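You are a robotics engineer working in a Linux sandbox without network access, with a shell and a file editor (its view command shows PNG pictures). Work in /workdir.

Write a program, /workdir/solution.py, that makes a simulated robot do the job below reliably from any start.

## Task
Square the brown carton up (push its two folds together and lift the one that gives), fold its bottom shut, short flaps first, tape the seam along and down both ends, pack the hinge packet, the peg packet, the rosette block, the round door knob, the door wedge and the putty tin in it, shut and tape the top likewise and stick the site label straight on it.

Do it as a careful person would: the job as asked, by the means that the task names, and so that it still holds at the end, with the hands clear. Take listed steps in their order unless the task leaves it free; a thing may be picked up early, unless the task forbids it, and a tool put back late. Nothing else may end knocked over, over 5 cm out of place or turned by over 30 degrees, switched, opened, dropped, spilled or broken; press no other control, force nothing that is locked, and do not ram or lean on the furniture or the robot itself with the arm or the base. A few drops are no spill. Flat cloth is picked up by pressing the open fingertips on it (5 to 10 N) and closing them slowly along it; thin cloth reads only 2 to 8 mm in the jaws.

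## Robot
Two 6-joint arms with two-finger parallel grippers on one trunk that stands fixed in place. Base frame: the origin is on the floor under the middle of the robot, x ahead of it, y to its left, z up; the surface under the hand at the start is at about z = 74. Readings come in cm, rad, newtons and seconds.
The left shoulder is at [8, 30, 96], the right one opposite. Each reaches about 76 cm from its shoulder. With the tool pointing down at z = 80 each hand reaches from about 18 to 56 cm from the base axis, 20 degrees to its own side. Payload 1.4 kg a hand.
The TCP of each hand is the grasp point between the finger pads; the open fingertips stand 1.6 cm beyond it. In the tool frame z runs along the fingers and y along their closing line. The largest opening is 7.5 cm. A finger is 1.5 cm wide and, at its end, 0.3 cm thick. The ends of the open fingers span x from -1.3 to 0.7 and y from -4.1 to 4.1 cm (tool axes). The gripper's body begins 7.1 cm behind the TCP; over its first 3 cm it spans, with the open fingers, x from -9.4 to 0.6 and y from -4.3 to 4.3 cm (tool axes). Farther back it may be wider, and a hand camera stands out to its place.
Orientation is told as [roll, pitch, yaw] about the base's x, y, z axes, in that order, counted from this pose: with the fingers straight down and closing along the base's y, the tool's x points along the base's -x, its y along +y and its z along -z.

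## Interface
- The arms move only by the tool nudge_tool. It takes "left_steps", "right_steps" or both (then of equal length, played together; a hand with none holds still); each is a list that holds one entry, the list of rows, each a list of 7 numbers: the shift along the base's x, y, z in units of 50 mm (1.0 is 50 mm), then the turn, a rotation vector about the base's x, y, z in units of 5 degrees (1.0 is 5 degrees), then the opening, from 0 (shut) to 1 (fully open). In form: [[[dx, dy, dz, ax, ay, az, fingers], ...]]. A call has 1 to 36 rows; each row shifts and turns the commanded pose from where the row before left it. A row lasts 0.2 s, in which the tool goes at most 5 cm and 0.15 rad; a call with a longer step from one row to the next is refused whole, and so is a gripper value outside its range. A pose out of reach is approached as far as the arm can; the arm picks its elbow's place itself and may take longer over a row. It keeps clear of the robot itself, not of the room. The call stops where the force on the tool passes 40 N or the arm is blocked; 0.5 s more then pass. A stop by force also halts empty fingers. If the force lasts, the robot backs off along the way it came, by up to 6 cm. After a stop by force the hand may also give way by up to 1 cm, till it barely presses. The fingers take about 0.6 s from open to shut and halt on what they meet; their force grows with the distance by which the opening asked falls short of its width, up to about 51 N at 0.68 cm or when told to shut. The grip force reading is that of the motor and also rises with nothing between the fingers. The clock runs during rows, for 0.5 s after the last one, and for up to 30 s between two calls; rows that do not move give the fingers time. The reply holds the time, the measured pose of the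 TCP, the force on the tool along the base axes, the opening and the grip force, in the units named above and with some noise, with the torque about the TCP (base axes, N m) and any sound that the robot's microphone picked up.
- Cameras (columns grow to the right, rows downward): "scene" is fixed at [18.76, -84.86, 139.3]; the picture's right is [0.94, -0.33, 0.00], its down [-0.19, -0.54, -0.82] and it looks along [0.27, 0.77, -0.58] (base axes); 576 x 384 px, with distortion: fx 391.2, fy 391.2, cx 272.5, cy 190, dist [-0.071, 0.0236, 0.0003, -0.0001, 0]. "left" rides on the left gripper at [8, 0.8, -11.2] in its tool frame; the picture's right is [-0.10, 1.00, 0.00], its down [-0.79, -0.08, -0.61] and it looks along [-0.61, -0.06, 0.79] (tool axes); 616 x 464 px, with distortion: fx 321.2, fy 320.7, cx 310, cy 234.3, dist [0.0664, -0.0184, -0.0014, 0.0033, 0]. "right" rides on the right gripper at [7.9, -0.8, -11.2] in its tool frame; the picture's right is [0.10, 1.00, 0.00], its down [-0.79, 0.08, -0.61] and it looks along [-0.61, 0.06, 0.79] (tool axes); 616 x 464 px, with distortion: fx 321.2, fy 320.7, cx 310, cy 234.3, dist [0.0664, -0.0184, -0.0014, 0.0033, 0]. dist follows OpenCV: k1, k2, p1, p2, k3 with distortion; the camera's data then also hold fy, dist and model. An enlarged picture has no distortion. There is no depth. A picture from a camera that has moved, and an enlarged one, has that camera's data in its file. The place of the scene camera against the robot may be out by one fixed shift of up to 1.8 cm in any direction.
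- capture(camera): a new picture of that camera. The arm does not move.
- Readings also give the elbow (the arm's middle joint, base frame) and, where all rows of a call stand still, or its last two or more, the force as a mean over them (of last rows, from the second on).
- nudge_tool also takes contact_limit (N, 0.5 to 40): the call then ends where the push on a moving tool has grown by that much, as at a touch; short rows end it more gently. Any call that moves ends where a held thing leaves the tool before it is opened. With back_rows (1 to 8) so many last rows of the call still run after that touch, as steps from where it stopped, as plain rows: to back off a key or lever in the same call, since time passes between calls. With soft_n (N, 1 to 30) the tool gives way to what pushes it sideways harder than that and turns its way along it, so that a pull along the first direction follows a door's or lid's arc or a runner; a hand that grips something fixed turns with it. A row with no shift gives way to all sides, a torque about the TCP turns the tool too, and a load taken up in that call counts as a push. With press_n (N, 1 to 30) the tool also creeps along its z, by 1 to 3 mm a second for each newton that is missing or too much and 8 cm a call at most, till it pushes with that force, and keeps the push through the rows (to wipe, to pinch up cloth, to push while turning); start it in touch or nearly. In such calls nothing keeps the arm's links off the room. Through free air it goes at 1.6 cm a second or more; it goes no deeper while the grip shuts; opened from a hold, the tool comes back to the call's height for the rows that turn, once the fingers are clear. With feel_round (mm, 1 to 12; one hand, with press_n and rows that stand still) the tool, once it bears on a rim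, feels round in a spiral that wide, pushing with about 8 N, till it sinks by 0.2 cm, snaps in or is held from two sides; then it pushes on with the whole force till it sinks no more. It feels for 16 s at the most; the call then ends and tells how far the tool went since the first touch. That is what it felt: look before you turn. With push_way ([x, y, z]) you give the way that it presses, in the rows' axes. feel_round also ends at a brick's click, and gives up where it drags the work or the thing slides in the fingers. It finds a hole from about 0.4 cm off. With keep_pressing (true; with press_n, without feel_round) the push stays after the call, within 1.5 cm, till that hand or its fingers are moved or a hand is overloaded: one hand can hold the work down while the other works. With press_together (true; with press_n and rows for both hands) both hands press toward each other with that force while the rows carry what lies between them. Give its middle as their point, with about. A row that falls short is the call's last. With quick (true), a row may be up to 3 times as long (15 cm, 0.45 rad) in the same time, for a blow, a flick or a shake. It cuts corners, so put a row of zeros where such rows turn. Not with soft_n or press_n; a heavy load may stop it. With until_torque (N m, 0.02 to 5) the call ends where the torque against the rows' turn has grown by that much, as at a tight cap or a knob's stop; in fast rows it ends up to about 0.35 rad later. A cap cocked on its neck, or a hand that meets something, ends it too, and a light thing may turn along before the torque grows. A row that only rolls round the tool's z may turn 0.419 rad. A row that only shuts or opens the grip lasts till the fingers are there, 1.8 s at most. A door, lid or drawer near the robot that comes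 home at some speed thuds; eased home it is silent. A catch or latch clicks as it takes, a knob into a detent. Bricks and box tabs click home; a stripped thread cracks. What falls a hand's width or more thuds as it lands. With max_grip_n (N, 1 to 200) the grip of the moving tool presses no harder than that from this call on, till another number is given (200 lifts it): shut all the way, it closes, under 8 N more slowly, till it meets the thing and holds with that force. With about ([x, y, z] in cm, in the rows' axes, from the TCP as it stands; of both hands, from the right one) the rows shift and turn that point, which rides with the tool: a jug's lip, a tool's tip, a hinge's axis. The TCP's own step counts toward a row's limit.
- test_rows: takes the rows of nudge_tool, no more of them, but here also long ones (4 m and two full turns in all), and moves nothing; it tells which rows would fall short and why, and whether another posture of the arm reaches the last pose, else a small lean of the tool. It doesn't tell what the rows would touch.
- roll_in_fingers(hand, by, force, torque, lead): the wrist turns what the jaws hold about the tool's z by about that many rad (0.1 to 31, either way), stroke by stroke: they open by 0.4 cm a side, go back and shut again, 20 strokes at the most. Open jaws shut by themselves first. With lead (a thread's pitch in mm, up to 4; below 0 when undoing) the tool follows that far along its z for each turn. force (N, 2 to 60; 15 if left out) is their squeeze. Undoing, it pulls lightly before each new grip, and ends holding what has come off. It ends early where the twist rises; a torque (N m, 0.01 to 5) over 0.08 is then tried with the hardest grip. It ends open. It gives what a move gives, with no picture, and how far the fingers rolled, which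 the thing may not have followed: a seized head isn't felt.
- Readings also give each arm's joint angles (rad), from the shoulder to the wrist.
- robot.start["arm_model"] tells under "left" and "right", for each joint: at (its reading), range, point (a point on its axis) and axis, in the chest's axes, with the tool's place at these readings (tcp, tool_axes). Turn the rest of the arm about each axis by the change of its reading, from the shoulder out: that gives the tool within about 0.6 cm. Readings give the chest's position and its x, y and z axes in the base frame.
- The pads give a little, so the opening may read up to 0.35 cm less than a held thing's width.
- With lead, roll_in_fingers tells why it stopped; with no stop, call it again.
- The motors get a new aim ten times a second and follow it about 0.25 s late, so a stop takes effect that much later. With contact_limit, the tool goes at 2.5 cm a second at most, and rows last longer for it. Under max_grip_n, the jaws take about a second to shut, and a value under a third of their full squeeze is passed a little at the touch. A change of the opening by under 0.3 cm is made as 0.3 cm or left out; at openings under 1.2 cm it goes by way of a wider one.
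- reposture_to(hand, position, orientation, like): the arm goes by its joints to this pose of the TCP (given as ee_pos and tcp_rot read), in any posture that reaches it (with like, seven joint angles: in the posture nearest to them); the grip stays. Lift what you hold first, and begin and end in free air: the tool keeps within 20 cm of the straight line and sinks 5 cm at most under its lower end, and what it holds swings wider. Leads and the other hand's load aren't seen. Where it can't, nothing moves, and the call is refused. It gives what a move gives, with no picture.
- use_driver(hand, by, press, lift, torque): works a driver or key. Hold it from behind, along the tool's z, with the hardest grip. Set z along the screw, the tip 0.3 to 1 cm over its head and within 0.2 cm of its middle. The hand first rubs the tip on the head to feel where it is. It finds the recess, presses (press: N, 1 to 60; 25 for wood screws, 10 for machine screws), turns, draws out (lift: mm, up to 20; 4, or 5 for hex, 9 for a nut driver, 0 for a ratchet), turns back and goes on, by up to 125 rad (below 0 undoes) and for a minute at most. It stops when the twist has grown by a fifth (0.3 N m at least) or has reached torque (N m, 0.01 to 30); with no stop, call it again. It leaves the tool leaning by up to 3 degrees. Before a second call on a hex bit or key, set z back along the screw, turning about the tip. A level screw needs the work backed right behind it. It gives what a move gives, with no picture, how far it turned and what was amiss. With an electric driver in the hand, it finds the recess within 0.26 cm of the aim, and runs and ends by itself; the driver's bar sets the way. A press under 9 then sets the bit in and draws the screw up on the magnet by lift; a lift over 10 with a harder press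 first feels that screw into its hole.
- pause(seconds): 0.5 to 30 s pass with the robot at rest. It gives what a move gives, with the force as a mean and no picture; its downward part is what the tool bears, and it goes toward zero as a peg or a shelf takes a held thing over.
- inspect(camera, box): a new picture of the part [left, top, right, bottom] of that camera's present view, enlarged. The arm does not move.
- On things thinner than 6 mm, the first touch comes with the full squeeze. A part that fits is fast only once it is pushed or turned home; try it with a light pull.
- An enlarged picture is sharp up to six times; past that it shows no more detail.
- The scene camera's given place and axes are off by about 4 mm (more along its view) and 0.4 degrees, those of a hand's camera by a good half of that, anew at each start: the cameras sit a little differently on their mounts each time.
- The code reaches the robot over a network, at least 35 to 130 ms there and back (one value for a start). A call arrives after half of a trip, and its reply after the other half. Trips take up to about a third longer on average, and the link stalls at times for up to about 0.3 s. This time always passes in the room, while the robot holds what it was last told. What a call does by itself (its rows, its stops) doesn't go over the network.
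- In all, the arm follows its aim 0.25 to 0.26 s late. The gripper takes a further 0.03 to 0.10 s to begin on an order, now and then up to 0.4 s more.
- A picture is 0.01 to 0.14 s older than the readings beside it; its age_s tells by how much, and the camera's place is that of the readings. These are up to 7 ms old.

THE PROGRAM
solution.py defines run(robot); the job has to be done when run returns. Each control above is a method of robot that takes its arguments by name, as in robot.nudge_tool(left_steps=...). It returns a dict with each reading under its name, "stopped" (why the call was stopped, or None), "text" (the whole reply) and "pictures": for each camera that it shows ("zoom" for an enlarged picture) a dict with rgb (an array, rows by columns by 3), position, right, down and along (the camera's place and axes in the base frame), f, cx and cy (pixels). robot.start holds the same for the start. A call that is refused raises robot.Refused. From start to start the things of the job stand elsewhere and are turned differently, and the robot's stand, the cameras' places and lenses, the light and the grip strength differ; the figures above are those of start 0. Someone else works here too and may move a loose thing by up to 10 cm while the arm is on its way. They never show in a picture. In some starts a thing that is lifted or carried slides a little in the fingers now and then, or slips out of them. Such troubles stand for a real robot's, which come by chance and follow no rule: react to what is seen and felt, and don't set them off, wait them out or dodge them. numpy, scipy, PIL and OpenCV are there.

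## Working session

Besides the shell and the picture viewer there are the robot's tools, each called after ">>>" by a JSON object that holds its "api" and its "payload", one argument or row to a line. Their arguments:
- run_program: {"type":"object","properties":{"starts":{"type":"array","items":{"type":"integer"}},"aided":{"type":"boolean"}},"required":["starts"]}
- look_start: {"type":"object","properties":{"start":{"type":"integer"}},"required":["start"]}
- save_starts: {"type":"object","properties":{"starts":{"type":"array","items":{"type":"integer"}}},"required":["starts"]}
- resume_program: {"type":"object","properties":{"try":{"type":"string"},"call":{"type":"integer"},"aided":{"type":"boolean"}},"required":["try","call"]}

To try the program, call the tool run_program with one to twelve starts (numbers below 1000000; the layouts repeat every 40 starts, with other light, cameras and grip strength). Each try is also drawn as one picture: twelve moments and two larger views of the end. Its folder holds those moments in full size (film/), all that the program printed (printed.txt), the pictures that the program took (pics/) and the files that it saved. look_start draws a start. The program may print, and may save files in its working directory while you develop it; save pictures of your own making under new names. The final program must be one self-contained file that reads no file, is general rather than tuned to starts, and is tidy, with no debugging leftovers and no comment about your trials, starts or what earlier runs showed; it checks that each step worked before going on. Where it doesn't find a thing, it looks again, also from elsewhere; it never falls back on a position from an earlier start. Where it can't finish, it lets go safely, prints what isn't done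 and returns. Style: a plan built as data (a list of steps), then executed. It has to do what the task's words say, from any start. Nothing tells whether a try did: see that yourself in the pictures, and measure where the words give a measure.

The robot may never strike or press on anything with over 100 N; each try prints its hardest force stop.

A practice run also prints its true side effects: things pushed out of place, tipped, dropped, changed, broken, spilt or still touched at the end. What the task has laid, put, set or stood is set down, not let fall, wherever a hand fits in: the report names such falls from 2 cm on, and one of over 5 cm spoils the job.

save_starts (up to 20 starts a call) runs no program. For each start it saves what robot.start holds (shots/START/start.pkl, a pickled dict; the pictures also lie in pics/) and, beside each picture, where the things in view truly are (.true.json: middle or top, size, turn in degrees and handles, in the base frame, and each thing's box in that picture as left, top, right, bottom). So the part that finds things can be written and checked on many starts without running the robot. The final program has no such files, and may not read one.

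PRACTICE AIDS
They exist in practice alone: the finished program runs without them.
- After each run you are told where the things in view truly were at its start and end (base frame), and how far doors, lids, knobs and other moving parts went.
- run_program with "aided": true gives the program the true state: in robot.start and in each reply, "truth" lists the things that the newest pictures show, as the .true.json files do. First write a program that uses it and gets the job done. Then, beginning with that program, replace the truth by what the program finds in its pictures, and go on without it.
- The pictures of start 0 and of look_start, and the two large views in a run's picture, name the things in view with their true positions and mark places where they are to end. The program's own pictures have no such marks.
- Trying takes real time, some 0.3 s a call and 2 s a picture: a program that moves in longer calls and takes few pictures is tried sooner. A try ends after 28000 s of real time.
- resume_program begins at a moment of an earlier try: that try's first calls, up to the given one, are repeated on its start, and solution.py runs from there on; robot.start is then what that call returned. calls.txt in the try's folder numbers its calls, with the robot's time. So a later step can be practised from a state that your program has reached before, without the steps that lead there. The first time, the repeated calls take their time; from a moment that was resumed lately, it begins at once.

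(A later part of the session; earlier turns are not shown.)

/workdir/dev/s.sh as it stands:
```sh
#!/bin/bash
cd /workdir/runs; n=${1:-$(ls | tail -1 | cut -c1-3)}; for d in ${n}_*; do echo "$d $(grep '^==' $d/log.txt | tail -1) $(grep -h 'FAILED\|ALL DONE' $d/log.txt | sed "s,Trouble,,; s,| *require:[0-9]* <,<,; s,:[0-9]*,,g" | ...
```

>>> {"api": "run_program", "payload": {
  "starts": [303,291,322,324,326,329,333,336],
  "aided": true
}}

```text
start 303: the program ran to its end; ended at 1627 s after 805 calls; force stops 0; side effects: none; picture: runs/132_start303/film.png
truly, at the start (base frame, cm): brown carton middle [57.1, 21.6, 74.2], turned -110.0 degrees; hinge packet middle [65.7, 46.1, 75.4], turned -168.0 degrees; brown carton inside top [52.9, 23.1, 82.8], turned -110.0 degrees; peg packet middle [39.5, 50.9, 75.7], turned -14.0 degrees; rosette block middle [54.8, 48.5, 75.2], turned 81.0 degrees; round door knob middle [52.9, 58.5, 75.9], turned -48.0 degrees; door wedge middle [37.2, 24.5, 75.5], turned 31.0 degrees; putty tin middle [35.5, 59.9, 75.7], turned -159.0 degrees; site label middle [52.7, -34.6, 81.5], turned -69.0 degrees; brown carton right bottom flap middle [41.8, 5.3, 74.5], turned to -0.0 degrees (shut 90.0, open 0.0); brown carton back bottom flap middle [42.6, 8.7, 75.2], turned to 0.0 degrees (shut 90.0, open 0.0); brown carton left bottom flap middle [49.8, 27.9, 74.9], turned to 0.0 degrees (shut 90.0, open 0.0); brown carton back wall middle [51.4, 5.6, 75.2], turned to 178.0 degrees (shut 90.0, open 0.0); brown carton front bottom flap middle [48.3, 24.7, 74.2], turned to 0.0 degrees (shut 90.0, open 0.0); brown carton left wall middle [58.3, 24.9, 74.9], turned to 2.0 degrees (shut 90.0, open 0.0); brown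 carton back top flap middle [60.3, 2.4, 75.2], turned to 0.0 degrees (shut 90.0, open 0.0)
truly, at the end (base frame, cm): brown carton middle [49.6, 4.0, 79.2], turned -89.0 degrees; site label middle [36.4, 3.7, 84.5], turned 1.0 degrees; brown carton left wall middle [40.7, 16.0, 79.2], turned to 89.8 degrees (shut 90.0, open 0.0); brown carton left top flap middle [40.8, 11.7, 83.9], turned to 89.9 degrees (shut 90.0, open 0.0); label feeder middle [55.1, -33.7, 77.7], turned -69.0 degrees; brown carton right wall middle [41.1, -8.3, 79.2], turned to 89.8 degrees (shut 90.0, open 0.0); brown carton right top flap middle [41.1, -4.0, 83.7], turned to 93.0 degrees (shut 90.0, open 0.0); brown carton back top flap middle [36.6, 3.8, 84.3], turned to 90.1 degrees (shut 90.0, open 0.0); brown carton back wall middle [32.2, 3.7, 79.2], turned to 90.2 degrees (shut 90.0, open 0.0)
truly, parts that move: brown carton right bottom flap turns from 90 (shut) to 0 (open) degrees: -0 at the start, -0.3 to 165.4 on the way, 89.7 at the end; brown carton back bottom flap turns from 90 (shut) to 0 (open) degrees: 0 at the start, -2.3 to 90.7 on the way, 90 at the end; brown carton left bottom flap turns from 90 (shut) to 0 (open) degrees: 0 at the start, -0.4 to 162.8 on the way, 89.7 at the end; brown carton back wall turns from 90 (shut) to 0 (open) degrees: 178 at the start, 45 to 178 on the way, 90.2 at the end; brown carton front bottom flap turns from 90 (shut) to 0 (open) degrees: 0 at the start, -0.1 to 90.7 on the way, 90 at the end; brown carton left wall turns from 90 (shut) to 0 (open) degrees: 2 at the start, 2 to 132 on the way, 89.8 at the end; brown carton back top flap turns from 90 (shut) to 0 (open) degrees: 0 at the start, -1 to 90.3 on the way, 90.1 at the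 end; brown carton right wall turns from 90 (shut) to 0 (open) degrees: 2 at the start, 2 to 135 on the way, 89.8 at the end

start 291: the program ran to its end; ended at 1586 s after 772 calls; force stops 0; side effects: none; picture: runs/132_start291/film.png
truly, at the start (base frame, cm): brown carton middle [51.2, 20.5, 74.2], turned -100.0 degrees; hinge packet middle [40.1, 39.3, 75.4], turned 23.0 degrees; brown carton inside top [46.8, 21.3, 82.8], turned -100.0 degrees; peg packet middle [43.7, 54.0, 75.7], turned 103.0 degrees; rosette block middle [52.8, 38.5, 75.2], turned 99.0 degrees; round door knob middle [51.9, 47.8, 75.9], turned 76.0 degrees; door wedge middle [66.9, 41.5, 75.5], turned 0.0 degrees; putty tin middle [67.4, 51.9, 75.7], turned 117.0 degrees; site label middle [36.6, -39.1, 81.5], turned -82.0 degrees; brown carton back bottom flap middle [39.0, 5.3, 75.2], turned to 0.0 degrees (shut 90.0, open 0.0); brown carton right bottom flap middle [38.8, 1.8, 74.5], turned to -0.0 degrees (shut 90.0, open 0.0); brown carton back wall middle [48.3, 3.8, 75.2], turned to 178.0 degrees (shut 90.0, open 0.0); brown carton left bottom flap middle [42.9, 25.5, 74.9], turned to 0.0 degrees (shut 90.0, open 0.0); brown carton front bottom flap middle [41.9, 22.1, 74.2], turned to 0.0 degrees (shut 90.0, open 0.0); brown carton left wall middle [51.8, 24.0, 74.9], turned to 2.0 degrees (shut 90.0, open 0.0); brown carton back top flap middle [57.5, 2.2, 75.2], turned to 0.0 degrees (shut 90.0, open 0.0)
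truly, at the end (base frame, cm): brown carton middle [31.6, -4.7, 79.2], turned 84.0 degrees; site label middle [36.6, -39.1, 81.5], turned -82.0 degrees; brown carton left top flap middle [39.4, -13.2, 83.9], turned to 90.4 degrees (shut 90.0, open 0.0); brown carton right top flap middle [41.2, 2.4, 83.8], turned to 91.9 degrees (shut 90.0, open 0.0); brown carton right wall middle [41.5, 6.7, 79.2], turned to 88.7 degrees (shut 90.0, open 0.0); brown carton back top flap middle [44.6, -5.6, 84.3], turned to 90.3 degrees (shut 90.0, open 0.0); brown carton left wall middle [39.0, -17.5, 79.2], turned to 88.7 degrees (shut 90.0, open 0.0); brown carton front top flap middle [35.9, -5.1, 84.3], turned to 90.3 degrees (shut 90.0, open 0.0); brown carton back wall middle [48.9, -6.1, 79.2], turned to 91.3 degrees (shut 90.0, open 0.0); label feeder middle [39.2, -38.7, 77.7], turned -82.0 degrees; blue tape gun middle [55.1, -43.6, 76.9], turned 46.0 degrees; carton leaflet middle [82.5, -2.7, 87.3], turned -84.0 degrees
truly, parts that move: brown carton back bottom flap turns from 90 (shut) to 0 (open) degrees: 0 at the start, -1.6 to 90.5 on the way, 90 at the end; brown carton right bottom flap turns from 90 (shut) to 0 (open) degrees: -0 at the start, -1 to 165.3 on the way, 89.7 at the end; brown carton back wall turns from 90 (shut) to 0 (open) degrees: 178 at the start, 45 to 178 on the way, 91.3 at the end; brown carton left bottom flap turns from 90 (shut) to 0 (open) degrees: 0 at the start, 0 to 162.9 on the way, 89.7 at the end; brown carton front bottom flap turns from 90 (shut) to 0 (open) degrees: 0 at the start, -0.2 to 90.5 on the way, 90 at the end; brown carton left wall turns from 90 (shut) to 0 (open) degrees: 2 at the start, 2 to 131.1 on the way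, 88.7 at the end; brown carton back top flap turns from 90 (shut) to 0 (open) degrees: 0 at the start, -0.9 to 90.3 on the way, 90.3 at the end; brown carton front top flap turns from 90 (shut) to 0 (open) degrees: 0 at the start, -1.5 to 90.3 on the way, 90.3 at the end
Trying again to fold the bottom shut and tape its seam: the roller of the tape gun is not where it should be.
Trying again to pack thing 2 of 6: the rosette block is not rightly in the fingers.
Trying again to fold the top shut and tape its seam: the tape does not stick.
Trying again to fold the top shut and tape its seam: a flap is not in the fingers.
Trying again to fold the top shut and tape its seam: a flap is not in the fingers.

start 322: the program ran to its end; ended at 1705 s after 826 calls; force stops 0; side effects: none; picture: runs/132_start322/film.png
truly, at the start (base frame, cm): brown carton middle [53.5, 19.0, 74.2], turned -90.0 degrees; hinge packet middle [52.1, 36.5, 75.4], turned 106.0 degrees; brown carton inside top [49.0, 19.0, 82.8], turned -90.0 degrees; peg packet middle [42.1, 55.2, 75.7], turned -74.0 degrees; rosette block middle [42.2, 45.8, 75.2], turned -142.0 degrees; round door knob middle [61.7, 38.0, 75.9], turned 160.0 degrees; door wedge middle [55.3, 54.9, 75.5], turned -142.0 degrees; putty tin middle [71.7, 48.9, 75.7], turned 26.0 degrees; site label middle [52.0, -35.0, 81.5], turned -90.0 degrees; brown carton back bottom flap middle [44.1, 2.0, 75.2], turned to 0.0 degrees (shut 90.0, open 0.0); brown carton right bottom flap middle [44.5, -1.5, 74.5], turned to -0.0 degrees (shut 90.0, open 0.0); brown carton left bottom flap middle [44.5, 22.5, 74.9], turned to 0.0 degrees (shut 90.0, open 0.0); brown carton front bottom flap middle [44.1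, 19.0, 74.2], turned to 0.0 degrees (shut 90.0, open 0.0); brown carton back wall middle [53.5, 2.0, 75.2], turned to 178.0 degrees (shut 90.0, open 0.0); brown carton left wall middle [53.5, 22.5, 74.9], turned to 2.0 degrees (shut 90.0, open 0.0); brown carton back top flap middle [62.9, 2.0, 75.2], turned to 0.0 degrees (shut 90.0, open 0.0)
truly, at the end (base frame, cm): brown carton middle [54.5, 2.0, 79.2], turned -90.0 degrees; site label middle [41.5, 1.8, 84.5], turned 1.0 degrees; label feeder middle [54.6, -35.0, 77.7], turned -90.0 degrees; brown carton left wall middle [45.9, 14.1, 79.2], turned to 88.6 degrees (shut 90.0, open 0.0); brown carton left top flap middle [45.9, 9.8, 83.9], turned to 90.0 degrees (shut 90.0, open 0.0); brown carton right wall middle [45.7, -10.3, 79.2], turned to 88.6 degrees (shut 90.0, open 0.0); brown carton right top flap middle [45.6, -6.0, 83.8], turned to 91.8 degrees (shut 90.0, open 0.0); brown carton back top flap middle [41.4, 1.7, 84.3], turned to 90.2 degrees (shut 90.0, open 0.0); brown carton back wall middle [37.1, 1.8, 79.2], turned to 91.4 degrees (shut 90.0, open 0.0); blue tape gun middle [56.4, -20.5, 76.9], turned 5.0 degrees
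truly, parts that move: brown carton back bottom flap turns from 90 (shut) to 0 (open) degrees: 0 at the start, -5.1 to 90.5 on the way, 90 at the end; brown carton right bottom flap turns from 90 (shut) to 0 (open) degrees: -0 at the start, -1.4 to 165.5 on the way, 89.7 at the end; brown carton left bottom flap turns from 90 (shut) to 0 (open) degrees: 0 at the start, -0.6 to 162.5 on the way, 89.7 at the end; brown carton front bottom flap turns from 90 (shut) to 0 (open) degrees: 0 at the start, -0.6 to 90.5 on the way, 90 at the end; brown carton back wall turns from 90 (shut) to 0 (open) degrees: 178 at the start, 45 to 178 on the way, 91.4 at the end; brown carton left wall turns from 90 (shut) to 0 (open) degrees: 2 at the start, 2 to 130.9 on the way, 88.6 at the end; brown carton back top flap turns from 90 (shut) to 0 (open) degrees: 0 at the start, -1.6 to 90.4 on the way, 90.2 at the end; brown carton front top flap turns from 90 (shut) to 0 (open) degrees: 0 at the start, -0.5 to 90.3 on the way, 90.1 at the end
Trying again to square the carton up: the carton has not stayed open.

start 324: the program ran to its end; ended at 1794 s after 883 calls; force stops 0; side effects: none; picture: runs/132_start324/film.png
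truly, at the start (base frame, cm): brown carton middle [43.5, 9.0, 74.2], turned -90.0 degrees; hinge packet middle [33.0, 27.0, 75.4], turned -2.0 degrees; brown carton inside top [39.0, 9.0, 82.8], turned -90.0 degrees; peg packet middle [54.7, 45.6, 75.7], turned 99.0 degrees; rosette block middle [44.4, 44.9, 75.2], turned 128.0 degrees; round door knob middle [63.0, 40.1, 75.9], turned -90.0 degrees; door wedge middle [30.7, 42.6, 75.5], turned 96.0 degrees; putty tin middle [61.6, 13.4, 75.7], turned -26.0 degrees; site label middle [42.0, -45.0, 81.5], turned -90.0 degrees; label feeder middle [44.6, -45.0, 77.7], turned -90.0 degrees; blue tape gun middle [45.9, -30.3, 76.9], turned 5.0 degrees; brown carton right bottom flap middle [34.5, -11.5, 74.5], turned to -0.0 degrees (shut 90.0, open 0.0); brown carton right wall middle [43.5, -11.5, 74.5], turned to 2.0 degrees (shut 90.0, open 0.0); brown carton back bottom flap middle [34.1, -8.0, 75.2], turned to 0.0 degrees (shut 90.0, open 0.0); brown carton back wall middle [43.5, -8.0, 75.2], turned to 178.0 degrees (shut 90.0, open 0.0); brown carton back top flap middle [52.9, -8.0, 75.2], turned to 0.0 degrees (shut 90.0, open 0.0)
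truly, at the end (base frame, cm): brown carton middle [50.5, -6.2, 79.2], turned -93.0 degrees; site label middle [37.3, -5.1, 84.5], turned -2.0 degrees; label feeder middle [44.6, -45.0, 77.7], turned -90.0 degrees; blue tape gun middle [45.7, -30.4, 76.9], turned 12.0 degrees; brown carton right wall middle [41.2, -18.1, 79.2], turned to 88.6 degrees (shut 90.0, open 0.0); brown carton right top flap middle [41.4, -13.8, 83.7], turned to 93.2 degrees (shut 90.0, open 0.0); brown carton back top flap middle [37.5, -5.9, 84.3], turned to 90.2 degrees (shut 90.0, open 0.0); brown carton back wall middle [33.2, -5.6, 79.2], turned to 91.4 degrees (shut 90.0, open 0.0); brown carton left wall middle [42.5, 6.3, 79.2], turned to 88.6 degrees (shut 90.0, open 0.0); brown carton left top flap middle [42.4, 2.0, 83.9], turned to 89.9 degrees (shut 90.0, open 0.0); brown carton front top flap middle [46.2, -5.9, 84.3], turned to 90.0 degrees (shut 90.0, open 0.0)
truly, parts that move: brown carton right bottom flap turns from 90 (shut) to 0 (open) degrees: -0 at the start, -0.4 to 165.2 on the way, 89.7 at the end; brown carton right wall turns from 90 (shut) to 0 (open) degrees: 2 at the start, 2 to 135 on the way, 88.6 at the end; brown carton back bottom flap turns from 90 (shut) to 0 (open) degrees: 0 at the start, -2.3 to 90.5 on the way, 90 at the end; brown carton back wall turns from 90 (shut) to 0 (open) degrees: 178 at the start, 45 to 178 on the way, 91.4 at the end; brown carton back top flap turns from 90 (shut) to 0 (open) degrees: 0 at the start, -1.4 to 90.4 on the way, 90.2 at the end; brown carton left bottom flap turns from 90 (shut) to 0 (open) degrees: 0 at the start, -0.2 to 162.9 on the way, 89.7 at the end; brown carton front bottom flap turns from 90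 (shut) to 0 (open) degrees: 0 at the start, -0.9 to 90.5 on the way, 90 at the end; brown carton left wall turns from 90 (shut) to 0 (open) degrees: 2 at the start, 2 to 131.6 on the way, 88.6 at the end
Trying again to pack thing 2 of 6: the door wedge has slipped from the fingers.
Trying again to pack thing 6 of 6: the round door knob is not seen in the carton.

start 326: the program ran to its end; ended at 1586 s after 764 calls; force stops 0; side effects: none; picture: runs/132_start326/film.png
truly, at the start (base frame, cm): brown carton middle [43.7, 15.5, 74.2], turned -84.0 degrees; hinge packet middle [46.9, 36.0, 75.4], turned 80.0 degrees; brown carton inside top [39.2, 15.0, 82.8], turned -84.0 degrees; peg packet middle [65.0, 51.0, 75.7], turned -22.0 degrees; rosette block middle [65.4, 14.9, 75.2], turned -148.0 degrees; round door knob middle [45.0, 47.9, 75.9], turned 37.0 degrees; door wedge middle [57.0, 31.1, 75.5], turned -16.0 degrees; putty tin middle [58.5, 41.1, 75.7], turned -135.0 degrees; site label middle [48.9, -44.7, 81.5], turned -66.0 degrees; brown carton back bottom flap middle [36.2, -2.4, 75.2], turned to 0.0 degrees (shut 90.0, open 0.0); brown carton front bottom flap middle [34.3, 14.5, 74.2], turned to 0.0 degrees (shut 90.0, open 0.0); brown carton back wall middle [45.5, -1.4, 75.2], turned to 178.0 degrees (shut 90.0, open 0.0); brown carton left bottom flap middle [34.4, 18.0, 74.9], turned to 0.0 degrees (shut 90.0, open 0.0); brown carton left wall middle [43.3, 19.0, 74.9], turned to 2.0 degrees (shut 90.0, open 0.0); brown carton back top flap middle [54.9, -0.4, 75.2], turned to 0.0 degrees (shut 90.0, open 0.0); brown carton front top flap middle [53.0, 16.5, 74.2], turned to 0.0 degrees (shut 90.0, open 0.0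)
truly, at the end (base frame, cm): brown carton middle [50.6, -4.1, 79.2], turned -93.0 degrees; site label middle [37.7, -3.3, 84.5], turned -3.0 degrees; label feeder middle [51.3, -43.7, 77.7], turned -66.0 degrees; brown carton right wall middle [41.2, -15.9, 79.2], turned to 88.9 degrees (shut 90.0, open 0.0); brown carton right top flap middle [41.4, -11.6, 83.7], turned to 93.0 degrees (shut 90.0, open 0.0); brown carton left wall middle [42.6, 8.4, 79.2], turned to 88.9 degrees (shut 90.0, open 0.0); brown carton left top flap middle [42.4, 4.1, 83.9], turned to 89.9 degrees (shut 90.0, open 0.0); blue tape gun middle [54.3, -25.2, 76.9], turned 14.0 degrees; brown carton back top flap middle [37.6, -3.6, 84.3], turned to 90.2 degrees (shut 90.0, open 0.0); brown carton back wall middle [33.3, -3.4, 79.2], turned to 91.1 degrees (shut 90.0, open 0.0)
truly, parts that move: brown carton back bottom flap turns from 90 (shut) to 0 (open) degrees: 0 at the start, -1.5 to 90.5 on the way, 90 at the end; brown carton front bottom flap turns from 90 (shut) to 0 (open) degrees: 0 at the start, -0.1 to 90.5 on the way, 90 at the end; brown carton back wall turns from 90 (shut) to 0 (open) degrees: 178 at the start, 45 to 178 on the way, 91.1 at the end; brown carton left bottom flap turns from 90 (shut) to 0 (open) degrees: 0 at the start, -0.7 to 162.8 on the way, 89.7 at the end; brown carton left wall turns from 90 (shut) to 0 (open) degrees: 2 at the start, 2 to 132.6 on the way, 88.9 at the end; brown carton back top flap turns from 90 (shut) to 0 (open) degrees: 0 at the start, -1.1 to 90.3 on the way, 90.2 at the end; brown carton front top flap turns from 90 (shut) to 0 (open) degrees: 0 at the start, -0.4 to 90.3 on the way, 90.1 at the end; brown carton left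 top flap turns from 90 (shut) to 0 (open) degrees: 0 at the start, 0 to 140.7 on the way, 89.9 at the end

start 329: the program ran to its end; ended at 1688 s after 823 calls; force stops 0; side effects: none; picture: runs/132_start329/film.png
truly, at the start (base frame, cm): brown carton middle [49.5, 22.0, 74.2], turned -88.0 degrees; hinge packet middle [40.8, 40.5, 75.4], turned -28.0 degrees; brown carton inside top [45.1, 21.8, 82.8], turned -88.0 degrees; peg packet middle [73.4, 47.2, 75.7], turned -77.0 degrees; rosette block middle [53.8, 51.0, 75.2], turned -68.0 degrees; round door knob middle [45.4, 58.0, 75.9], turned 170.0 degrees; door wedge middle [65.3, 38.6, 75.5], turned -10.0 degrees; putty tin middle [64.9, 55.9, 75.7], turned -59.0 degrees; site label middle [63.0, -31.9, 81.5], turned -97.0 degrees; brown carton back bottom flap middle [40.8, 4.7, 75.2], turned to 0.0 degrees (shut 90.0, open 0.0); brown carton right bottom flap middle [41.3, 1.2, 74.5], turned to -0.0 degrees (shut 90.0, open 0.0); brown carton back wall middle [50.2, 5.0, 75.2], turned to 178.0 degrees (shut 90.0, open 0.0); brown carton front bottom flap middle [40.2, 21.6, 74.2], turned to 0.0 degrees (shut 90.0, open 0.0); brown carton left bottom flap middle [40.4, 25.2, 74.9], turned to 0.0 degrees (shut 90.0, open 0.0); brown carton back top flap middle [59.6, 5.4, 75.2], turned to 0.0 degrees (shut 90.0, open 0.0); brown carton left wall middle [49.4, 25.5, 74.9], turned to 2.0 degrees (shut 90.0, open 0.0)
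truly, at the end (base frame, cm): brown carton middle [54.6, 9.2, 79.2], turned -88.0 degrees; site label middle [41.7, 8.3, 84.5], turned 4.0 degrees; brown carton left wall middle [45.5, 20.9, 79.2], turned to 88.7 degrees (shut 90.0, open 0.0); brown carton left top flap middle [45.7, 16.6, 83.9], turned to 90.0 degrees (shut 90.0, open 0.0); brown carton back top flap middle [41.6, 8.4, 84.3], turned to 90.2 degrees (shut 90.0, open 0.0); brown carton back wall middle [37.3, 8.3, 79.2], turned to 91.3 degrees (shut 90.0, open 0.0); brown carton front top flap middle [50.3, 9.1, 84.3], turned to 90.1 degrees (shut 90.0, open 0.0); label feeder middle [65.6, -32.2, 77.7], turned -97.0 degrees
truly, parts that move: brown carton back bottom flap turns from 90 (shut) to 0 (open) degrees: 0 at the start, -5.5 to 90.5 on the way, 90 at the end; brown carton right bottom flap turns from 90 (shut) to 0 (open) degrees: -0 at the start, -1.5 to 165.4 on the way, 89.7 at the end; brown carton back wall turns from 90 (shut) to 0 (open) degrees: 178 at the start, 45 to 178 on the way, 91.3 at the end; brown carton front bottom flap turns from 90 (shut) to 0 (open) degrees: 0 at the start, -0.5 to 90.4 on the way, 90 at the end; brown carton left bottom flap turns from 90 (shut) to 0 (open) degrees: 0 at the start, 0 to 163.2 on the way, 89.7 at the end; brown carton back top flap turns from 90 (shut) to 0 (open) degrees: 0 at the start, -0.9 to 90.4 on the way, 90.2 at the end; brown carton left wall turns from 90 (shut) to 0 (open) degrees: 2 at the start, 2 to 129.9 on the way, 88.7 at the end; brown carton left top flap turns from 90 (shut) to 0 (open) degrees: 0 at the start, 0 to 140.7 on the way, 90 at the end

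start 333: the program ran to its end; ended at 1526 s after 745 calls; force stops 0; side effects: none; picture: runs/132_start333/film.png
truly, at the start (base frame, cm): brown carton middle [44.3, 0.5, 74.2], turned -94.0 degrees; hinge packet middle [38.2, 23.7, 75.4], turned 88.0 degrees; brown carton inside top [39.9, 0.8, 82.8], turned -94.0 degrees; peg packet middle [32.0, 35.9, 75.7], turned -117.0 degrees; rosette block middle [61.7, 35.1, 75.2], turned -103.0 degrees; round door knob middle [48.3, 24.1, 75.9], turned 92.0 degrees; door wedge middle [44.4, 33.5, 75.5], turned -152.0 degrees; putty tin middle [59.0, 22.7, 75.7], turned -179.0 degrees; site label middle [44.7, -53.1, 81.5], turned -111.0 degrees; brown carton front bottom flap middle [35.0, 1.1, 74.2], turned to 0.0 degrees (shut 90.0, open 0.0); brown carton back bottom flap middle [33.9, -15.9, 75.2], turned to 0.0 degrees (shut 90.0, open 0.0); brown carton left bottom flap middle [35.6, 4.6, 74.9], turned to 0.0 degrees (shut 90.0, open 0.0); brown carton right bottom flap middle [34.1, -19.4, 74.5], turned to -0.0 degrees (shut 90.0, open 0.0); brown carton back wall middle [43.3, -16.5, 75.2], turned to 178.0 degrees (shut 90.0, open 0.0); brown carton left wall middle [44.6, 4.0, 74.9], turned to 2.0 degrees (shut 90.0, open 0.0); brown carton right wall middle [43.0, -20.0, 74.5], turned to 2.0 degrees (shut 90.0, open 0.0)
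truly, at the end (base frame, cm): brown carton middle [50.3, -5.5, 79.2], turned -90.0 degrees; site label middle [37.4, -5.4, 84.5], turned 1.0 degrees; label feeder middle [47.2, -54.0, 77.7], turned -111.0 degrees; brown carton right wall middle [41.5, -17.8, 79.2], turned to 88.7 degrees (shut 90.0, open 0.0); brown carton right top flap middle [41.5, -13.5, 83.6], turned to 93.5 degrees (shut 90.0, open 0.0); blue tape gun middle [52.9, -37.7, 76.9], turned 5.0 degrees; brown carton back top flap middle [37.3, -5.7, 84.3], turned to 90.3 degrees (shut 90.0, open 0.0); brown carton right bottom flap middle [41.5, -13.5, 74.5], turned to 89.7 degrees (shut 90.0, open 0.0); brown carton back wall middle [32.9, -5.7, 79.2], turned to 91.3 degrees (shut 90.0, open 0.0); brown carton front top flap middle [46.0, -5.4, 84.3], turned to 90.2 degrees (shut 90.0, open 0.0)
truly, parts that move: brown carton front bottom flap turns from 90 (shut) to 0 (open) degrees: 0 at the start, 0 to 90.5 on the way, 90 at the end; brown carton back bottom flap turns from 90 (shut) to 0 (open) degrees: 0 at the start, -2.2 to 90.5 on the way, 90 at the end; brown carton left bottom flap turns from 90 (shut) to 0 (open) degrees: 0 at the start, -1.5 to 163.8 on the way, 89.7 at the end; brown carton right bottom flap turns from 90 (shut) to 0 (open) degrees: -0 at the start, -0 to 163.7 on the way, 89.7 at the end; brown carton back wall turns from 90 (shut) to 0 (open) degrees: 178 at the start, 45 to 178 on the way, 91.3 at the end; brown carton left wall turns from 90 (shut) to 0 (open) degrees: 2 at the start, 2 to 135 on the way, 88.7 at the end; brown carton right wall turns from 90 (shut) to 0 (open) degrees: 2 at the start, 2 to 135 on the way, 88.7 at the end; brown carton back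 top flap turns from 90 (shut) to 0 (open) degrees: 0 at the start, -1 to 90.4 on the way, 90.3 at the end

start 336: the program ran to its end; ended at 1530 s after 762 calls; force stops 0; side effects: none; picture: runs/132_start336/film.png
truly, at the start (base frame, cm): brown carton middle [42.0, 12.6, 74.2], turned -69.0 degrees; hinge packet middle [36.8, 31.2, 75.4], turned -5.0 degrees; brown carton inside top [37.8, 11.0, 82.8], turned -69.0 degrees; peg packet middle [55.0, 46.1, 75.7], turned -97.0 degrees; rosette block middle [43.0, 53.3, 75.2], turned -36.0 degrees; round door knob middle [56.9, 37.3, 75.9], turned 79.0 degrees; door wedge middle [43.3, 39.8, 75.5], turned -9.0 degrees; putty tin middle [68.4, 38.2, 75.7], turned -40.0 degrees; brown carton back bottom flap middle [39.4, -6.6, 75.2], turned to 0.0 degrees (shut 90.0, open 0.0); brown carton front bottom flap middle [33.2, 9.2, 74.2], turned to 0.0 degrees (shut 90.0, open 0.0); brown carton left bottom flap middle [32.3, 12.6, 74.9], turned to 0.0 degrees (shut 90.0, open 0.0); brown carton back wall middle [48.1, -3.3, 75.2], turned to 178.0 degrees (shut 90.0, open 0.0); brown carton left wall middle [40.7, 15.9, 74.9], turned to 2.0 degrees (shut 90.0, open 0.0); brown carton back top flap middle [56.9, 0.1, 75.2], turned to 0.0 degrees (shut 90.0, open 0.0); brown carton front top flap middle [50.7, 16.0, 74.2], turned to 0.0 degrees (shut 90.0, open 0.0); brown carton left top flap middle [49.1, 19.1, 74.9], turned to 0.0 degrees (shut 90.0, open 0.0)
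truly, at the end (base frame, cm): brown carton middle [49.6, -3.2, 79.2], turned -94.0 degrees; site label middle [36.9, -1.9, 84.5], turned -5.0 degrees; label feeder middle [48.5, -42.8, 77.7], turned -103.0 degrees; brown carton right wall middle [40.1, -14.9, 79.2], turned to 88.7 degrees (shut 90.0, open 0.0); brown carton right top flap middle [40.3, -10.6, 83.7], turned to 92.4 degrees (shut 90.0, open 0.0); blue tape gun middle [51.8, -26.2, 76.9], turned -1.0 degrees; brown carton left wall middle [41.7, 9.4, 79.2], turned to 88.7 degrees (shut 90.0, open 0.0); brown carton left top flap middle [41.5, 5.1, 83.9], turned to 89.9 degrees (shut 90.0, open 0.0); brown carton back top flap middle [36.6, -2.7, 84.3], turned to 90.2 degrees (shut 90.0, open 0.0); brown carton back wall middle [32.3, -2.4, 79.2], turned to 91.3 degrees (shut 90.0, open 0.0)
truly, parts that move: brown carton back bottom flap turns from 90 (shut) to 0 (open) degrees: 0 at the start, -3.1 to 90.5 on the way, 90 at the end; brown carton front bottom flap turns from 90 (shut) to 0 (open) degrees: 0 at the start, -0.7 to 90.5 on the way, 90 at the end; brown carton left bottom flap turns from 90 (shut) to 0 (open) degrees: 0 at the start, -0.9 to 162.4 on the way, 89.7 at the end; brown carton back wall turns from 90 (shut) to 0 (open) degrees: 178 at the start, 45 to 178 on the way, 91.3 at the end; brown carton left wall turns from 90 (shut) to 0 (open) degrees: 2 at the start, 2 to 131.6 on the way, 88.7 at the end; brown carton back top flap turns from 90 (shut) to 0 (open) degrees: 0 at the start, -0.9 to 90.3 on the way, 90.2 at the end; brown carton front top flap turns from 90 (shut) to 0 (open) degrees: 0 at the start, -1.2 to 90.3 on the way, 90.1 at the end; brown carton left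 top flap turns from 90 (shut) to 0 (open) degrees: 0 at the start, 0 to 140.7 on the way, 89.9 at the end
```

```bash
cd /workdir; dev/s.sh 132; echo; sed -n '/== 8 fold_short/,$p' runs/132_start291/log.txt | grep -v "^   seen\|^   tape\|^   <\|inside" | cut -c1-230 | awk 'NR<=45'
```

```text
132_start291 == -1 recover t=1576.5 call=765 cpu=2 mb=540 FAILED in 13 lay_tape t=381 call=173 ('the roller of the tape gun is not where it should be')  < sight_roller < lay_tape
FAILED in 30 pack_one t=856 call=393 ('the rosette block is not rightly in the fingers')  | lift < take < put_in < pack_one
FAILED in 45 lay_tape t=1487 call=721 ('the tape does not stick')  | lay_tape
FAILED in 41 fold_long_flaps t=1529 call=741 ('a flap is not in the fingers')  < pinch < fold_long_flaps
FAILED in 41 fold_long_flaps t=1557 call=756 ('a flap is not in the fingers')  < pinch < fold_long_flaps
FAILED in 41 fold_long_flaps t=1586 call=771 ('a flap is not in the fingers')  < pinch < fold_long_flaps
132_start303 == 63 let_go t=1626.7 call=805 cpu=0 mb=520 ALL DONE
132_start322 == 63 let_go t=1704.6 call=826 cpu=0 mb=503 FAILED in 5 square_up t=239 call=106 ('the carton has not stayed open')  < square_up
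ALL DONE
132_start324 == 63 let_go t=1794.4 call=883 cpu=0 mb=525 FAILED in 30 pack_one t=791 call=375 ('the door wedge has slipped from the fingers')  | lose < send < send < move < go < lift < take < put_in < pack_o
FAILED in 39 check_packed t=1250 call=626 Doubt('the round door knob is not seen in the carton')  < check_packed
ALL DONE
132_start326 == 63 let_go t=1585.5 call=764 cpu=0 mb=537 ALL DONE
132_start329 == 63 let_go t=1687.5 call=823 cpu=0 mb=481 ALL DONE
132_start333 == 63 let_go t=1526.4 call=745 cpu=0 mb=517 ALL DONE
132_start336 == 63 let_go t=1529.5 call=762 cpu=0 mb=496 ALL DONE

== 8 fold_short_flaps t=313.7 call=140 cpu=3 mb=540
   height [0.38 5.86 2.54] 0.34
== 9 fold_long_flaps t=346.8 call=156 cpu=2 mb=540
== 12 fetch_gun t=369.4 call=169 cpu=1 mb=540
   sight 0.12 -4.6 -5.3
[  0.16 -15.41   3.41]
FAILED in 13 lay_tape t=381 call=173 Trouble('the roller of the tape gun is not where it should be')  | require:38 < sight_roller:1863 < lay_tape:1901
[fail] t=381 l p=[40.4  1.8 93.7] dp=[ 0.4 -0.2 -0.7] dR=[-1.  1.  2.] P=[  0.    0.2 -17.6] op=5.37 q=[ 31  23  91  42  56 -49] lag=[ 0  6  5  6  7 -1]
[fail] t=381 r p=[ 39.3 -27.1 117.1] dp=[-0.1 -0.1  0.2] dR=[ 0. -1. -0.] P=[ 1.7  0.2 -0.5] op=2.18 q=[ 10 -41 133  -2 103   8] lag=[ 1 -2 -2 -8  1  0]
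== -1 recover t=414.9 call=189 cpu=3 mb=540
   height [-0.71  6.52  1.35] 0.31
== 9 fold_long_flaps t=447.9 call=205 cpu=2 mb=540
== 12 fetch_gun t=483.4 call=222 cpu=3 mb=540
   sight 0.77 -0.8 -0.4
[  0.15 -15.43   2.63]
[  0.57 -14.89  -6.86]
[  0.26 -13.    -7.2 ]
wall 0.4
   !! t=505 heard: rip || 
[  0.58 -13.68  -0.49]
[  0.85 -10.52   3.55]
   !! t=514 heard: rip, rip, rip || 
[ 0.39 -0.62  1.03]
   !! t=525 heard: rip, rip || 
== 13 lay_tape t=525.4 call=238 cpu=0 mb=540
   !! t=531 heard: snap || 
== 14 cut_tape t=535.4 call=244 cpu=0 mb=540
== 15 lay_gun_by t=548.5 call=250 cpu=0 mb=540
== 16 check_strip t=561.3 call=253 cpu=2 mb=540
== 17 swap_ends t=561.3 call=253 cpu=0 mb=540
== 19 set_straight t=598.4 call=269 cpu=5 mb=540
== 20 hold_down t=605.6 call=273 cpu=0 mb=540
== 21 fetch_gun t=627.5 call=285 cpu=2 mb=540
   sight 0.79 -0.3 -1.5
[  0.26 -15.56   3.38]
[  0.62 -14.99  -6.54]
[  0.38 -13.17  -7.03]
wall 0.23
   !! t=648 heard: rip || 
[  0.9  -13.75  -0.34]
[  0.56 -10.76   2.98]
   !! t=657 heard: rip, rip, rip || 
[ 0.51 -0.61  1.22]
   !! t=668 heard: rip, rip || 
== 22 lay_tape t=667.9 call=301 cpu=0 mb=540
```

```bash
cd /workdir; sed -n '/== 3[0-9] fold_short/,$p' runs/132_start291/log.txt | cut -c1-210 | head -120
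```

```text
(no output)
```

```bash
cd /workdir; sed -n '/== 39 check_packed/,$p' runs/132_start291/log.txt | cut -c1-210 | head -120; grep -n "sight\|<taken>\|<sight>" runs/132_start291/log.txt | cut -c1-150
```

```text
== 39 check_packed t=1287.5 call=637 cpu=0 mb=540
   <over> t=1327 xy=[39.1  0.3] yaw=-1 skew=2 up=[151 141   2   3] lo=[90 90 90 90] op 7.48 7.51
   seen xy=[39.2  0.5] yaw=-1 skew=2 up=[96 89  2  0] m=0.09[  0.51   0.79 191.14] | err [0.2 0.2] 0 sk -0 fl [ 4  3  2 -2] lo [90 90 90 90]
== 40 fold_short_flaps t=1334.4 call=644 cpu=2 mb=540
   <pinch> t=1344 xy=[39.   0.2] yaw=-1 skew=2 up=[92 86 -1  0] lo=[90 90 90 90] op 0.27 0.27
   <48> t=1347 xy=[40.8 -5. ] yaw=0 skew=1 up=[92 88 47 48] lo=[90 90 90 90] op 0.27 0.27
   <near> t=1348 xy=[40.8 -5. ] yaw=0 skew=1 up=[92 89 60 48] lo=[90 90 90 90] op 0.27 0.27
   <trap> t=1349 xy=[40.8 -5. ] yaw=0 skew=1 up=[92 89 61 56] lo=[90 90 90 90] op 0.27 0.37
   <out> t=1351 xy=[40.8 -5. ] yaw=0 skew=1 up=[92 89 62 56] lo=[90 90 90 90] op 0.95 0.37
   <straddle> t=1357 xy=[40.9 -5. ] yaw=-0 skew=1 up=[92 89 62 56] lo=[90 90 90 90] op 7.51 0.37
   height [0.81 5.76 2.43] 0.37
   <right out> t=1360 xy=[39.6 -5.5] yaw=-5 skew=1 up=[92 89 76 66] lo=[90 90 90 90] op 7.51 0.88
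   seen xy=[39.7 -5.6] yaw=-5 skew=0 up=[90 90 90 90] m=0.10[ 0.49  0.87 64.92] | err [ 0.  -0.1] 0 sk -1 fl [-2  0  0  0] lo [90 90 90 90]
== 41 fold_long_flaps t=1367.3 call=661 cpu=1 mb=540
   seen gun [ 54.4 -43.3] 45 m=0.09[ 0.58  0.76 70.53] | err [-0.1  0.1] -1
   seen gun [ 54.9 -43.3] 47 m=0.05[ 0.3   0.64 40.7 ] | err [ 0.4 -0. ] 2
   <taken> t=1389  centre err [-0.3  0.2  0. ] rot [-0.  0.  0.]
== 44 fetch_gun t=1390.9 call=674 cpu=1 mb=540
   sight 0.44 -3.4 -7.1
   <sight> t=1402  centre err [-0.8  0.2 -3.7] rot [-4. 20.  1.] roller [  8.2 -16.2   4.9] P [ 3.  0. -1.] xy=[39.6 -5.5] yaw=-5 skew=1 up=[92 90 90 90] lo=[90 90 90 90]
[ -0.09 -15.55   3.38]
   <roll> t=1406  centre err [ 3.5 -0.  -0.5] rot [-1.  3. -1.] roller [  2.4 -14.1  -9.4] P [-3. -0.  2.] xy=[39.6 -5.5] yaw=-5 skew=1 up=[92 90 90 90] lo=[90 90 90 90]
[  1.11 -14.69  -6.15]
   <roll> t=1408  centre err [ 3.5  0.6 -0.4] rot [-0.  3.  1.] roller [  2.6 -13.6  -9.5] P [-3.  4.  2.] xy=[39.6 -5.5] yaw=-5 skew=1 up=[92 90 90 90] lo=[90 90 90 90]
[  1.35 -13.24  -5.98]
wall 0.16
   !! t=1411 heard: rip || 
   <roll> t=1411  centre err [ 3.6  0.2 -0.2] rot [-0.  2.  1.] roller [  1.1 -13.7  -4.7] P [-2. -0.  2.] xy=[39.6 -5.5] yaw=-5 skew=1 up=[92 90 90 90] lo=[90 90 90 90]
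[  0.32 -13.79  -1.  ]
   <roll> t=1415  centre err [ 3.5  0.6 -0.3] rot [-0.  2.  1.] roller [  0.8 -13.6  -1.6] P [-2.  2.  3.] xy=[39.6 -5.4] yaw=-5 skew=1 up=[92 90 90 90] lo=[90 90 90 90]
[ -0.02 -12.59   1.94]
   !! t=1420 heard: snap || 
   <roll> t=1420  centre err [ 3.7  0.8 -0.5] rot [-0.  2.  1.] roller [ -4.2 -14.5  -7.5] P [-2.  7.  4.] xy=[39.6 -5.4] yaw=-5 skew=1 up=[92 90 90 90] lo=[90 90 90 90]
[ -4.65 -12.2   -4.15]
   <roll> t=1426  centre err [ 3.5  0.1 -0.2] rot [-0.  2. -0.] roller [  2.2 -14.5   2.4] P [-0.  0. -0.] xy=[39.6 -5.4] yaw=-5 skew=1 up=[92 90 90 90] lo=[90 90 90 90]
[  1.26 -15.07   5.77]
   sight 0.7 2.1 -0.8
   <sight> t=1431  centre err [ 3.6  0.2 -0.3] rot [-0.  3.  0.] roller [  1.  -15.3  -0.7] P [-1.  0.  2.] xy=[39.6 -5.4] yaw=-5 skew=1 up=[92 90 90 90] lo=[90 90 90 90]
[  0.04 -15.54   2.89]
   <roll> t=1435  centre err [ 1.5  0.1 -0.1] rot [ 0. -0.  0.] roller [  0.6 -15.   -8.6] P [-2. -1.  3.] xy=[39.6 -5.4] yaw=-5 skew=1 up=[92 90 90 90] lo=[90 90 90 90]
[  0.5  -14.99  -7.06]
   !! t=1437 heard: rip || 
   <roll> t=1437  centre err [ 1.6  0.6 -0.1] rot [ 0. -0.  1.] roller [  0.  -13.5  -9.1] P [-2.  3.  5.] xy=[39.6 -5.4] yaw=-5 skew=1 up=[92 90 90 90] lo=[90 90 90 90]
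[ -0.04 -12.98  -7.42]
wall 0.42
   !! t=1440 heard: rip, snap, rip || 
   <roll> t=1440  centre err [ 1.5  0.2 -0. ] rot [ 0. -0.  0.] roller [  0.9 -13.5  -2.2] P [-1. -0.  2.] xy=[39.6 -5.4] yaw=-5 skew=1 up=[92 90 90 90] lo=[90 90 90 90]
[  0.84 -13.84  -0.62]
   <roll> t=1444  centre err [ 1.5  0.4 -0.1] rot [-0.  0.  0.] roller [ 0.5 -9.3  0.8] P [-2. -0.  3.] xy=[39.6 -5.4] yaw=-5 skew=1 up=[92 90 90 90] lo=[90 90 90 90]
[ 0.35 -9.29  2.4 ]
   !! t=1449 heard: snap, rip, rip, rip || 
   <roll> t=1449  centre err [ 1.3  0.3 -0.1] rot [ 0. -0. -0.] roller [1.  2.  0.8] P [-2.  0. -5.] xy=[39.6 -5.4] yaw=-5 skew=1 up=[92 90 90 90] lo=[90 90 90 90]
[0.87 1.79 2.14]
   !! t=1454 heard: snap || 
   <roll> t=1454  centre err [1.5 0.2 0.1] rot [-0.  0.  0.] roller [  0.8 -14.5   3.5] P [ 1.  0. -1.] xy=[39.6 -5.4] yaw=-5 skew=1 up=[92 90 90 90] lo=[90 90 90 90]
[  0.81 -15.07   5.07]
   sight 0.57 0.5 0.2
   <sight> t=1459  centre err [1.5 0.1 0.1] rot [ 0. -0.  0.] roller [  0.2 -14.6   1.4] P [-1. -0.  2.] xy=[39.6 -5.4] yaw=-5 skew=1 up=[92 90 90 90] lo=[90 90 90 90]
[  0.23 -15.05   3.01]
   <roll> t=1463  centre err [ 1.1  0.2 -0.2] rot [ 0. -0. -0.] roller [ -0.7 -14.2  -7.6] P [-3. -1.  3.] xy=[39.6 -5.4] yaw=-5 skew=1 up=[92 90 90 90] lo=[90 90 90 90]
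[ -1.   -14.66  -6.5 ]
   <roll> t=1465  centre err [ 1.1  0.6 -0.2] rot [-0.  0.  1.] roller [ -1.5 -13.5  -8.6] P [-3.  3.  5.] xy=[39.6 -5.4] yaw=-5 skew=1 up=[92 90 90 90] lo=[90 90 90 90]
[ -1.78 -13.34  -7.39]
wall 0.06
   <roll> t=1468  centre err [ 1.   0.2 -0.1] rot [-0.  1.  1.] roller [ -0.8 -13.7  -1.8] P [-2. -0.  2.] xy=[39.6 -5.4] yaw=-5 skew=1 up=[92 90 90 90] lo=[90 90 90 90]
[ -1.18 -13.86  -0.64]
   <roll> t=1471  centre err [1.  0.2 0. ] rot [-0.  0.  0.] roller [ -0.5 -15.7   3.6] P [-2. -0.  2.] xy=[39.6 -5.4] yaw=-5 skew=1 up=[92 90 90 90] lo=[90 90 90 90]
[ -0.6  -16.11   4.63]
   sight 0.72 0.6 0.0
   <sight> t=1475  centre err [ 1.   0.1 -0. ] rot [-0.  1. -0.] roller [  0.6 -15.    2.9] P [ 0.  0. -0.] xy=[39.6 -5.4] yaw=-5 skew=1 up=[92 90 90 90] lo=[90 90 90 90]
[  0.3  -15.49   3.89]
   <roll> t=1479  centre err [ 0.4  0.2 -0.2] rot [-0.  0.  0.] roller [  2.5 -14.8  -7.3] P [-2. -1.  3.] xy=[39.6 -5.4] yaw=-5 skew=1 up=[92 90 90 90] lo=[90 90 90 90]
[  2.13 -15.05  -6.89]
   <roll> t=1481  centre err [ 0.4  0.6 -0.1] rot [-0.  0.  0.] roller [  2.  -13.3  -7.8] P [-3.  3.  5.] xy=[39.6 -5.4] yaw=-5 skew=1 up=[92 90 90 90] lo=[90 90 90 90]
[  1.65 -13.2   -7.3 ]
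wall 0.2
   <roll> t=1484  centre err [ 0.4  0.2 -0.1] rot [-0.  1.  0.] roller [  2.9 -13.3  -0.8] P [-1.  0.  2.] xy=[39.6 -5.4] yaw=-5 skew=1 up=[92 91 90 90] lo=[90 90 90 90]
[  2.63 -13.87  -0.36]
   <roll> t=1487  centre err [0.3 0.1 0. ] rot [-0.  1. -0.] roller [  3.4 -15.4   4.5] P [-2. -0.  2.] xy=[39.6 -5.4] yaw=-5 skew=1 up=[92 91 90 90] lo=[90 90 90 90]
[  3.21 -16.04   4.87]
FAILED in 45 lay_tape t=1487 call=721 Trouble('the tape does not stick')  | lay_tape:1905
[fail] t=1487 l p=[40.2  1.7 85.3] dp=[ 0.2 -0.3 -0.7] dR=[-2.  1.  3.] P=[  0.1   0.1 -17.8] op=5.34 q=[ 31  28 104  23  56 -48] lag=[ 0  6  4  7  7 -1]
[fail] t=1487 r p=[ 38.6 -27.  110. ] dp=[ 0.4 -0.   0.8] dR=[-0. -3. -1.] P=[-2.3 -0.3  2.1] op=2.18 q=[ 10 -36 130  14 103  13] lag=[-1 -2 -1 -5 -2  1]
   <over> t=1503  centre err [ 0.4  0.3 -0.6] rot [ 0. -1.  1.]
   <laid>  off [ 1.3 -0.2  0. ] yaw 0.45 tilt 0
   seen xy=[39.8 -5.5] yaw=-5 skew=0 up=[90 90 57 51] m=0.08[  0.45   0.79 243.8 ] | err [ 0.1 -0. ] 0 sk -1 fl [ -2   0 -33 -39] lo [90 90 90 90]
== -1 recover t=1519.7 call=735 cpu=2 mb=540
FAILED in 41 fold_long_flaps t=1529 call=741 Trouble('a flap is not in the fingers')  | require:38 < pinch:1447 < fold_long_flaps:1579
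[fail] t=1529 l p=[36.3  6.  89.4] dp=[ 0.4 -0.2 -0.1] dR=[0. 0. 1.] P=[ 0.5 -0.2  0.5] op=0.0 q=[ 15  33 105  36  14 -44] lag=[ 0  0  0 -1 -1  0]
[fail] t=1529 r p=[ 43.8 -15.8  90.5] dp=[ 0.5 -0.   0.5] dR=[ 0. -1. -1.] P=[-0.5 -0.2  0.3] op=0.0 q=[  6   7 141 -20  38 -75] lag=[ 1 -2 -1  2  1  0]
   seen xy=[39.8 -5.5] yaw=-5 skew=0 up=[90 90 53 52] m=0.08[  0.43   0.82 246.04] | err [ 0.1 -0. ] 0 sk -1 fl [ -2   0 -37 -38] lo [90 90 90 90]
== -1 recover t=1548.1 call=750 cpu=1 mb=540
FAILED in 41 fold_long_flaps t=1557 call=756 Trouble('a flap is not in the fingers')  | require:38 < pinch:1447 < fold_long_flaps:1579
[fail] t=1557 l p=[36.2  6.2 89.3] dp=[ 0.3 -0.  -0.2] dR=[-0. -0.  0.] P=[ 0.5 -0.5  0.5] op=0.0 q=[ 15  33 105  39  14 -47] lag=[ 0 -1 -1  0 -1  0]
[fail] t=1557 r p=[ 43.9 -15.9  90.5] dp=[ 0.6 -0.1  0.4] dR=[-0. -1. -1.] P=[-1.3 -0.5  0.6] op=0.0 q=[  6   7 141 -20  38 -75] lag=[ 0 -2 -1  2 -1 -1]
   seen xy=[39.7 -5.5] yaw=-5 skew=0 up=[90 90 58 52] m=0.08[  0.44   0.79 249.5 ] | err [ 0.1 -0. ] 0 sk -1 fl [ -2   0 -32 -39] lo [90 90 90 90]
== -1 recover t=1576.5 call=765 cpu=2 mb=540
FAILED in 41 fold_long_flaps t=1586 call=771 Trouble('a flap is not in the fingers')  | require:38 < pinch:1447 < fold_long_flaps:1579
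[fail] t=1586 l p=[36.2  6.  89.4] dp=[ 0.4 -0.2 -0.1] dR=[-0. -0.  1.] P=[0.8 0.2 1. ] op=0.0 q=[ 15  33 105  37  14 -45] lag=[ 0 -1  0 -1 -1  1]
[fail] t=1586 r p=[ 43.5 -15.8  90.1] dp=[ 0.2 -0.1  0. ] dR=[-0.  0. -1.] P=[-1.2 -1.2  1.4] op=0.0 q=[  6   7 141 -19  38 -75] lag=[0 0 1 1 1 0]
GAVE UP fold the top shut and tape its seam Trouble('a flap is not in the fingers')
8:   <taken> t=135  centre err [-0.1  0.   0. ] rot [-0.  0. -1.]
64:   <taken> t=368  centre err [-0.2  0.1 -0. ] rot [ 0. -0. -1.]
66:   sight 0.12 -4.6 -5.3
67:   <sight> t=381  centre err [-1.1  0.1 -4.3] rot [-5. 25.  0.] roller [  9.9 -15.9   5.8] P [ 2.  0. -0.] xy=[39.9 -5.1] yaw=-2 skew=-2 up=[95 96 
69:FAILED in 13 lay_tape t=381 call=173 Trouble('the roller of the tape gun is not where it should be')  | require:38 < sight_roller:1863 < lay_tape:1
89:   <taken> t=482  centre err [-0.3  0.   0. ] rot [-0.  0. -1.]
91:   sight 0.77 -0.8 -0.4
92:   <sight> t=495  centre err [-0.5  0.   0.4] rot [-0.  2. -1.] roller [  0.1 -15.5   3.2] P [-0.  0.  1.] xy=[39.5 -4.3] yaw=3 skew=-2 up=[95 97 9
134:   <taken> t=626  centre err [-0.2  0.1 -0. ] rot [ 0. -0. -1.]
136:   sight 0.79 -0.3 -1.5
137:   <sight> t=638  centre err [ 0.2  0.1 -0.1] rot [-1.  5.  0.] roller [  1.6 -15.6   3.2] P [ 1.  0. -1.] xy=[40.7 -5.1] yaw=4 skew=-2 up=[96 90 
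305:   <taken> t=1389  centre err [-0.3  0.2  0. ] rot [-0.  0.  0.]
307:   sight 0.44 -3.4 -7.1
308:   <sight> t=1402  centre err [-0.8  0.2 -3.7] rot [-4. 20.  1.] roller [  8.2 -16.2   4.9] P [ 3.  0. -1.] xy=[39.6 -5.5] yaw=-5 skew=1 up=[92 90
325:   sight 0.7 2.1 -0.8
326:   <sight> t=1431  centre err [ 3.6  0.2 -0.3] rot [-0.  3.  0.] roller [  1.  -15.3  -0.7] P [-1.  0.  2.] xy=[39.6 -5.4] yaw=-5 skew=1 up=[92 90
345:   sight 0.57 0.5 0.2
346:   <sight> t=1459  centre err [1.5 0.1 0.1] rot [ 0. -0.  0.] roller [  0.2 -14.6   1.4] P [-1. -0.  2.] xy=[39.6 -5.4] yaw=-5 skew=1 up=[92 90 90
357:   sight 0.72 0.6 0.0
358:   <sight> t=1475  centre err [ 1.   0.1 -0. ] rot [-0.  1. -0.] roller [  0.6 -15.    2.9] P [ 0.  0. -0.] xy=[39.6 -5.4] yaw=-5 skew=1 up=[92 90
```

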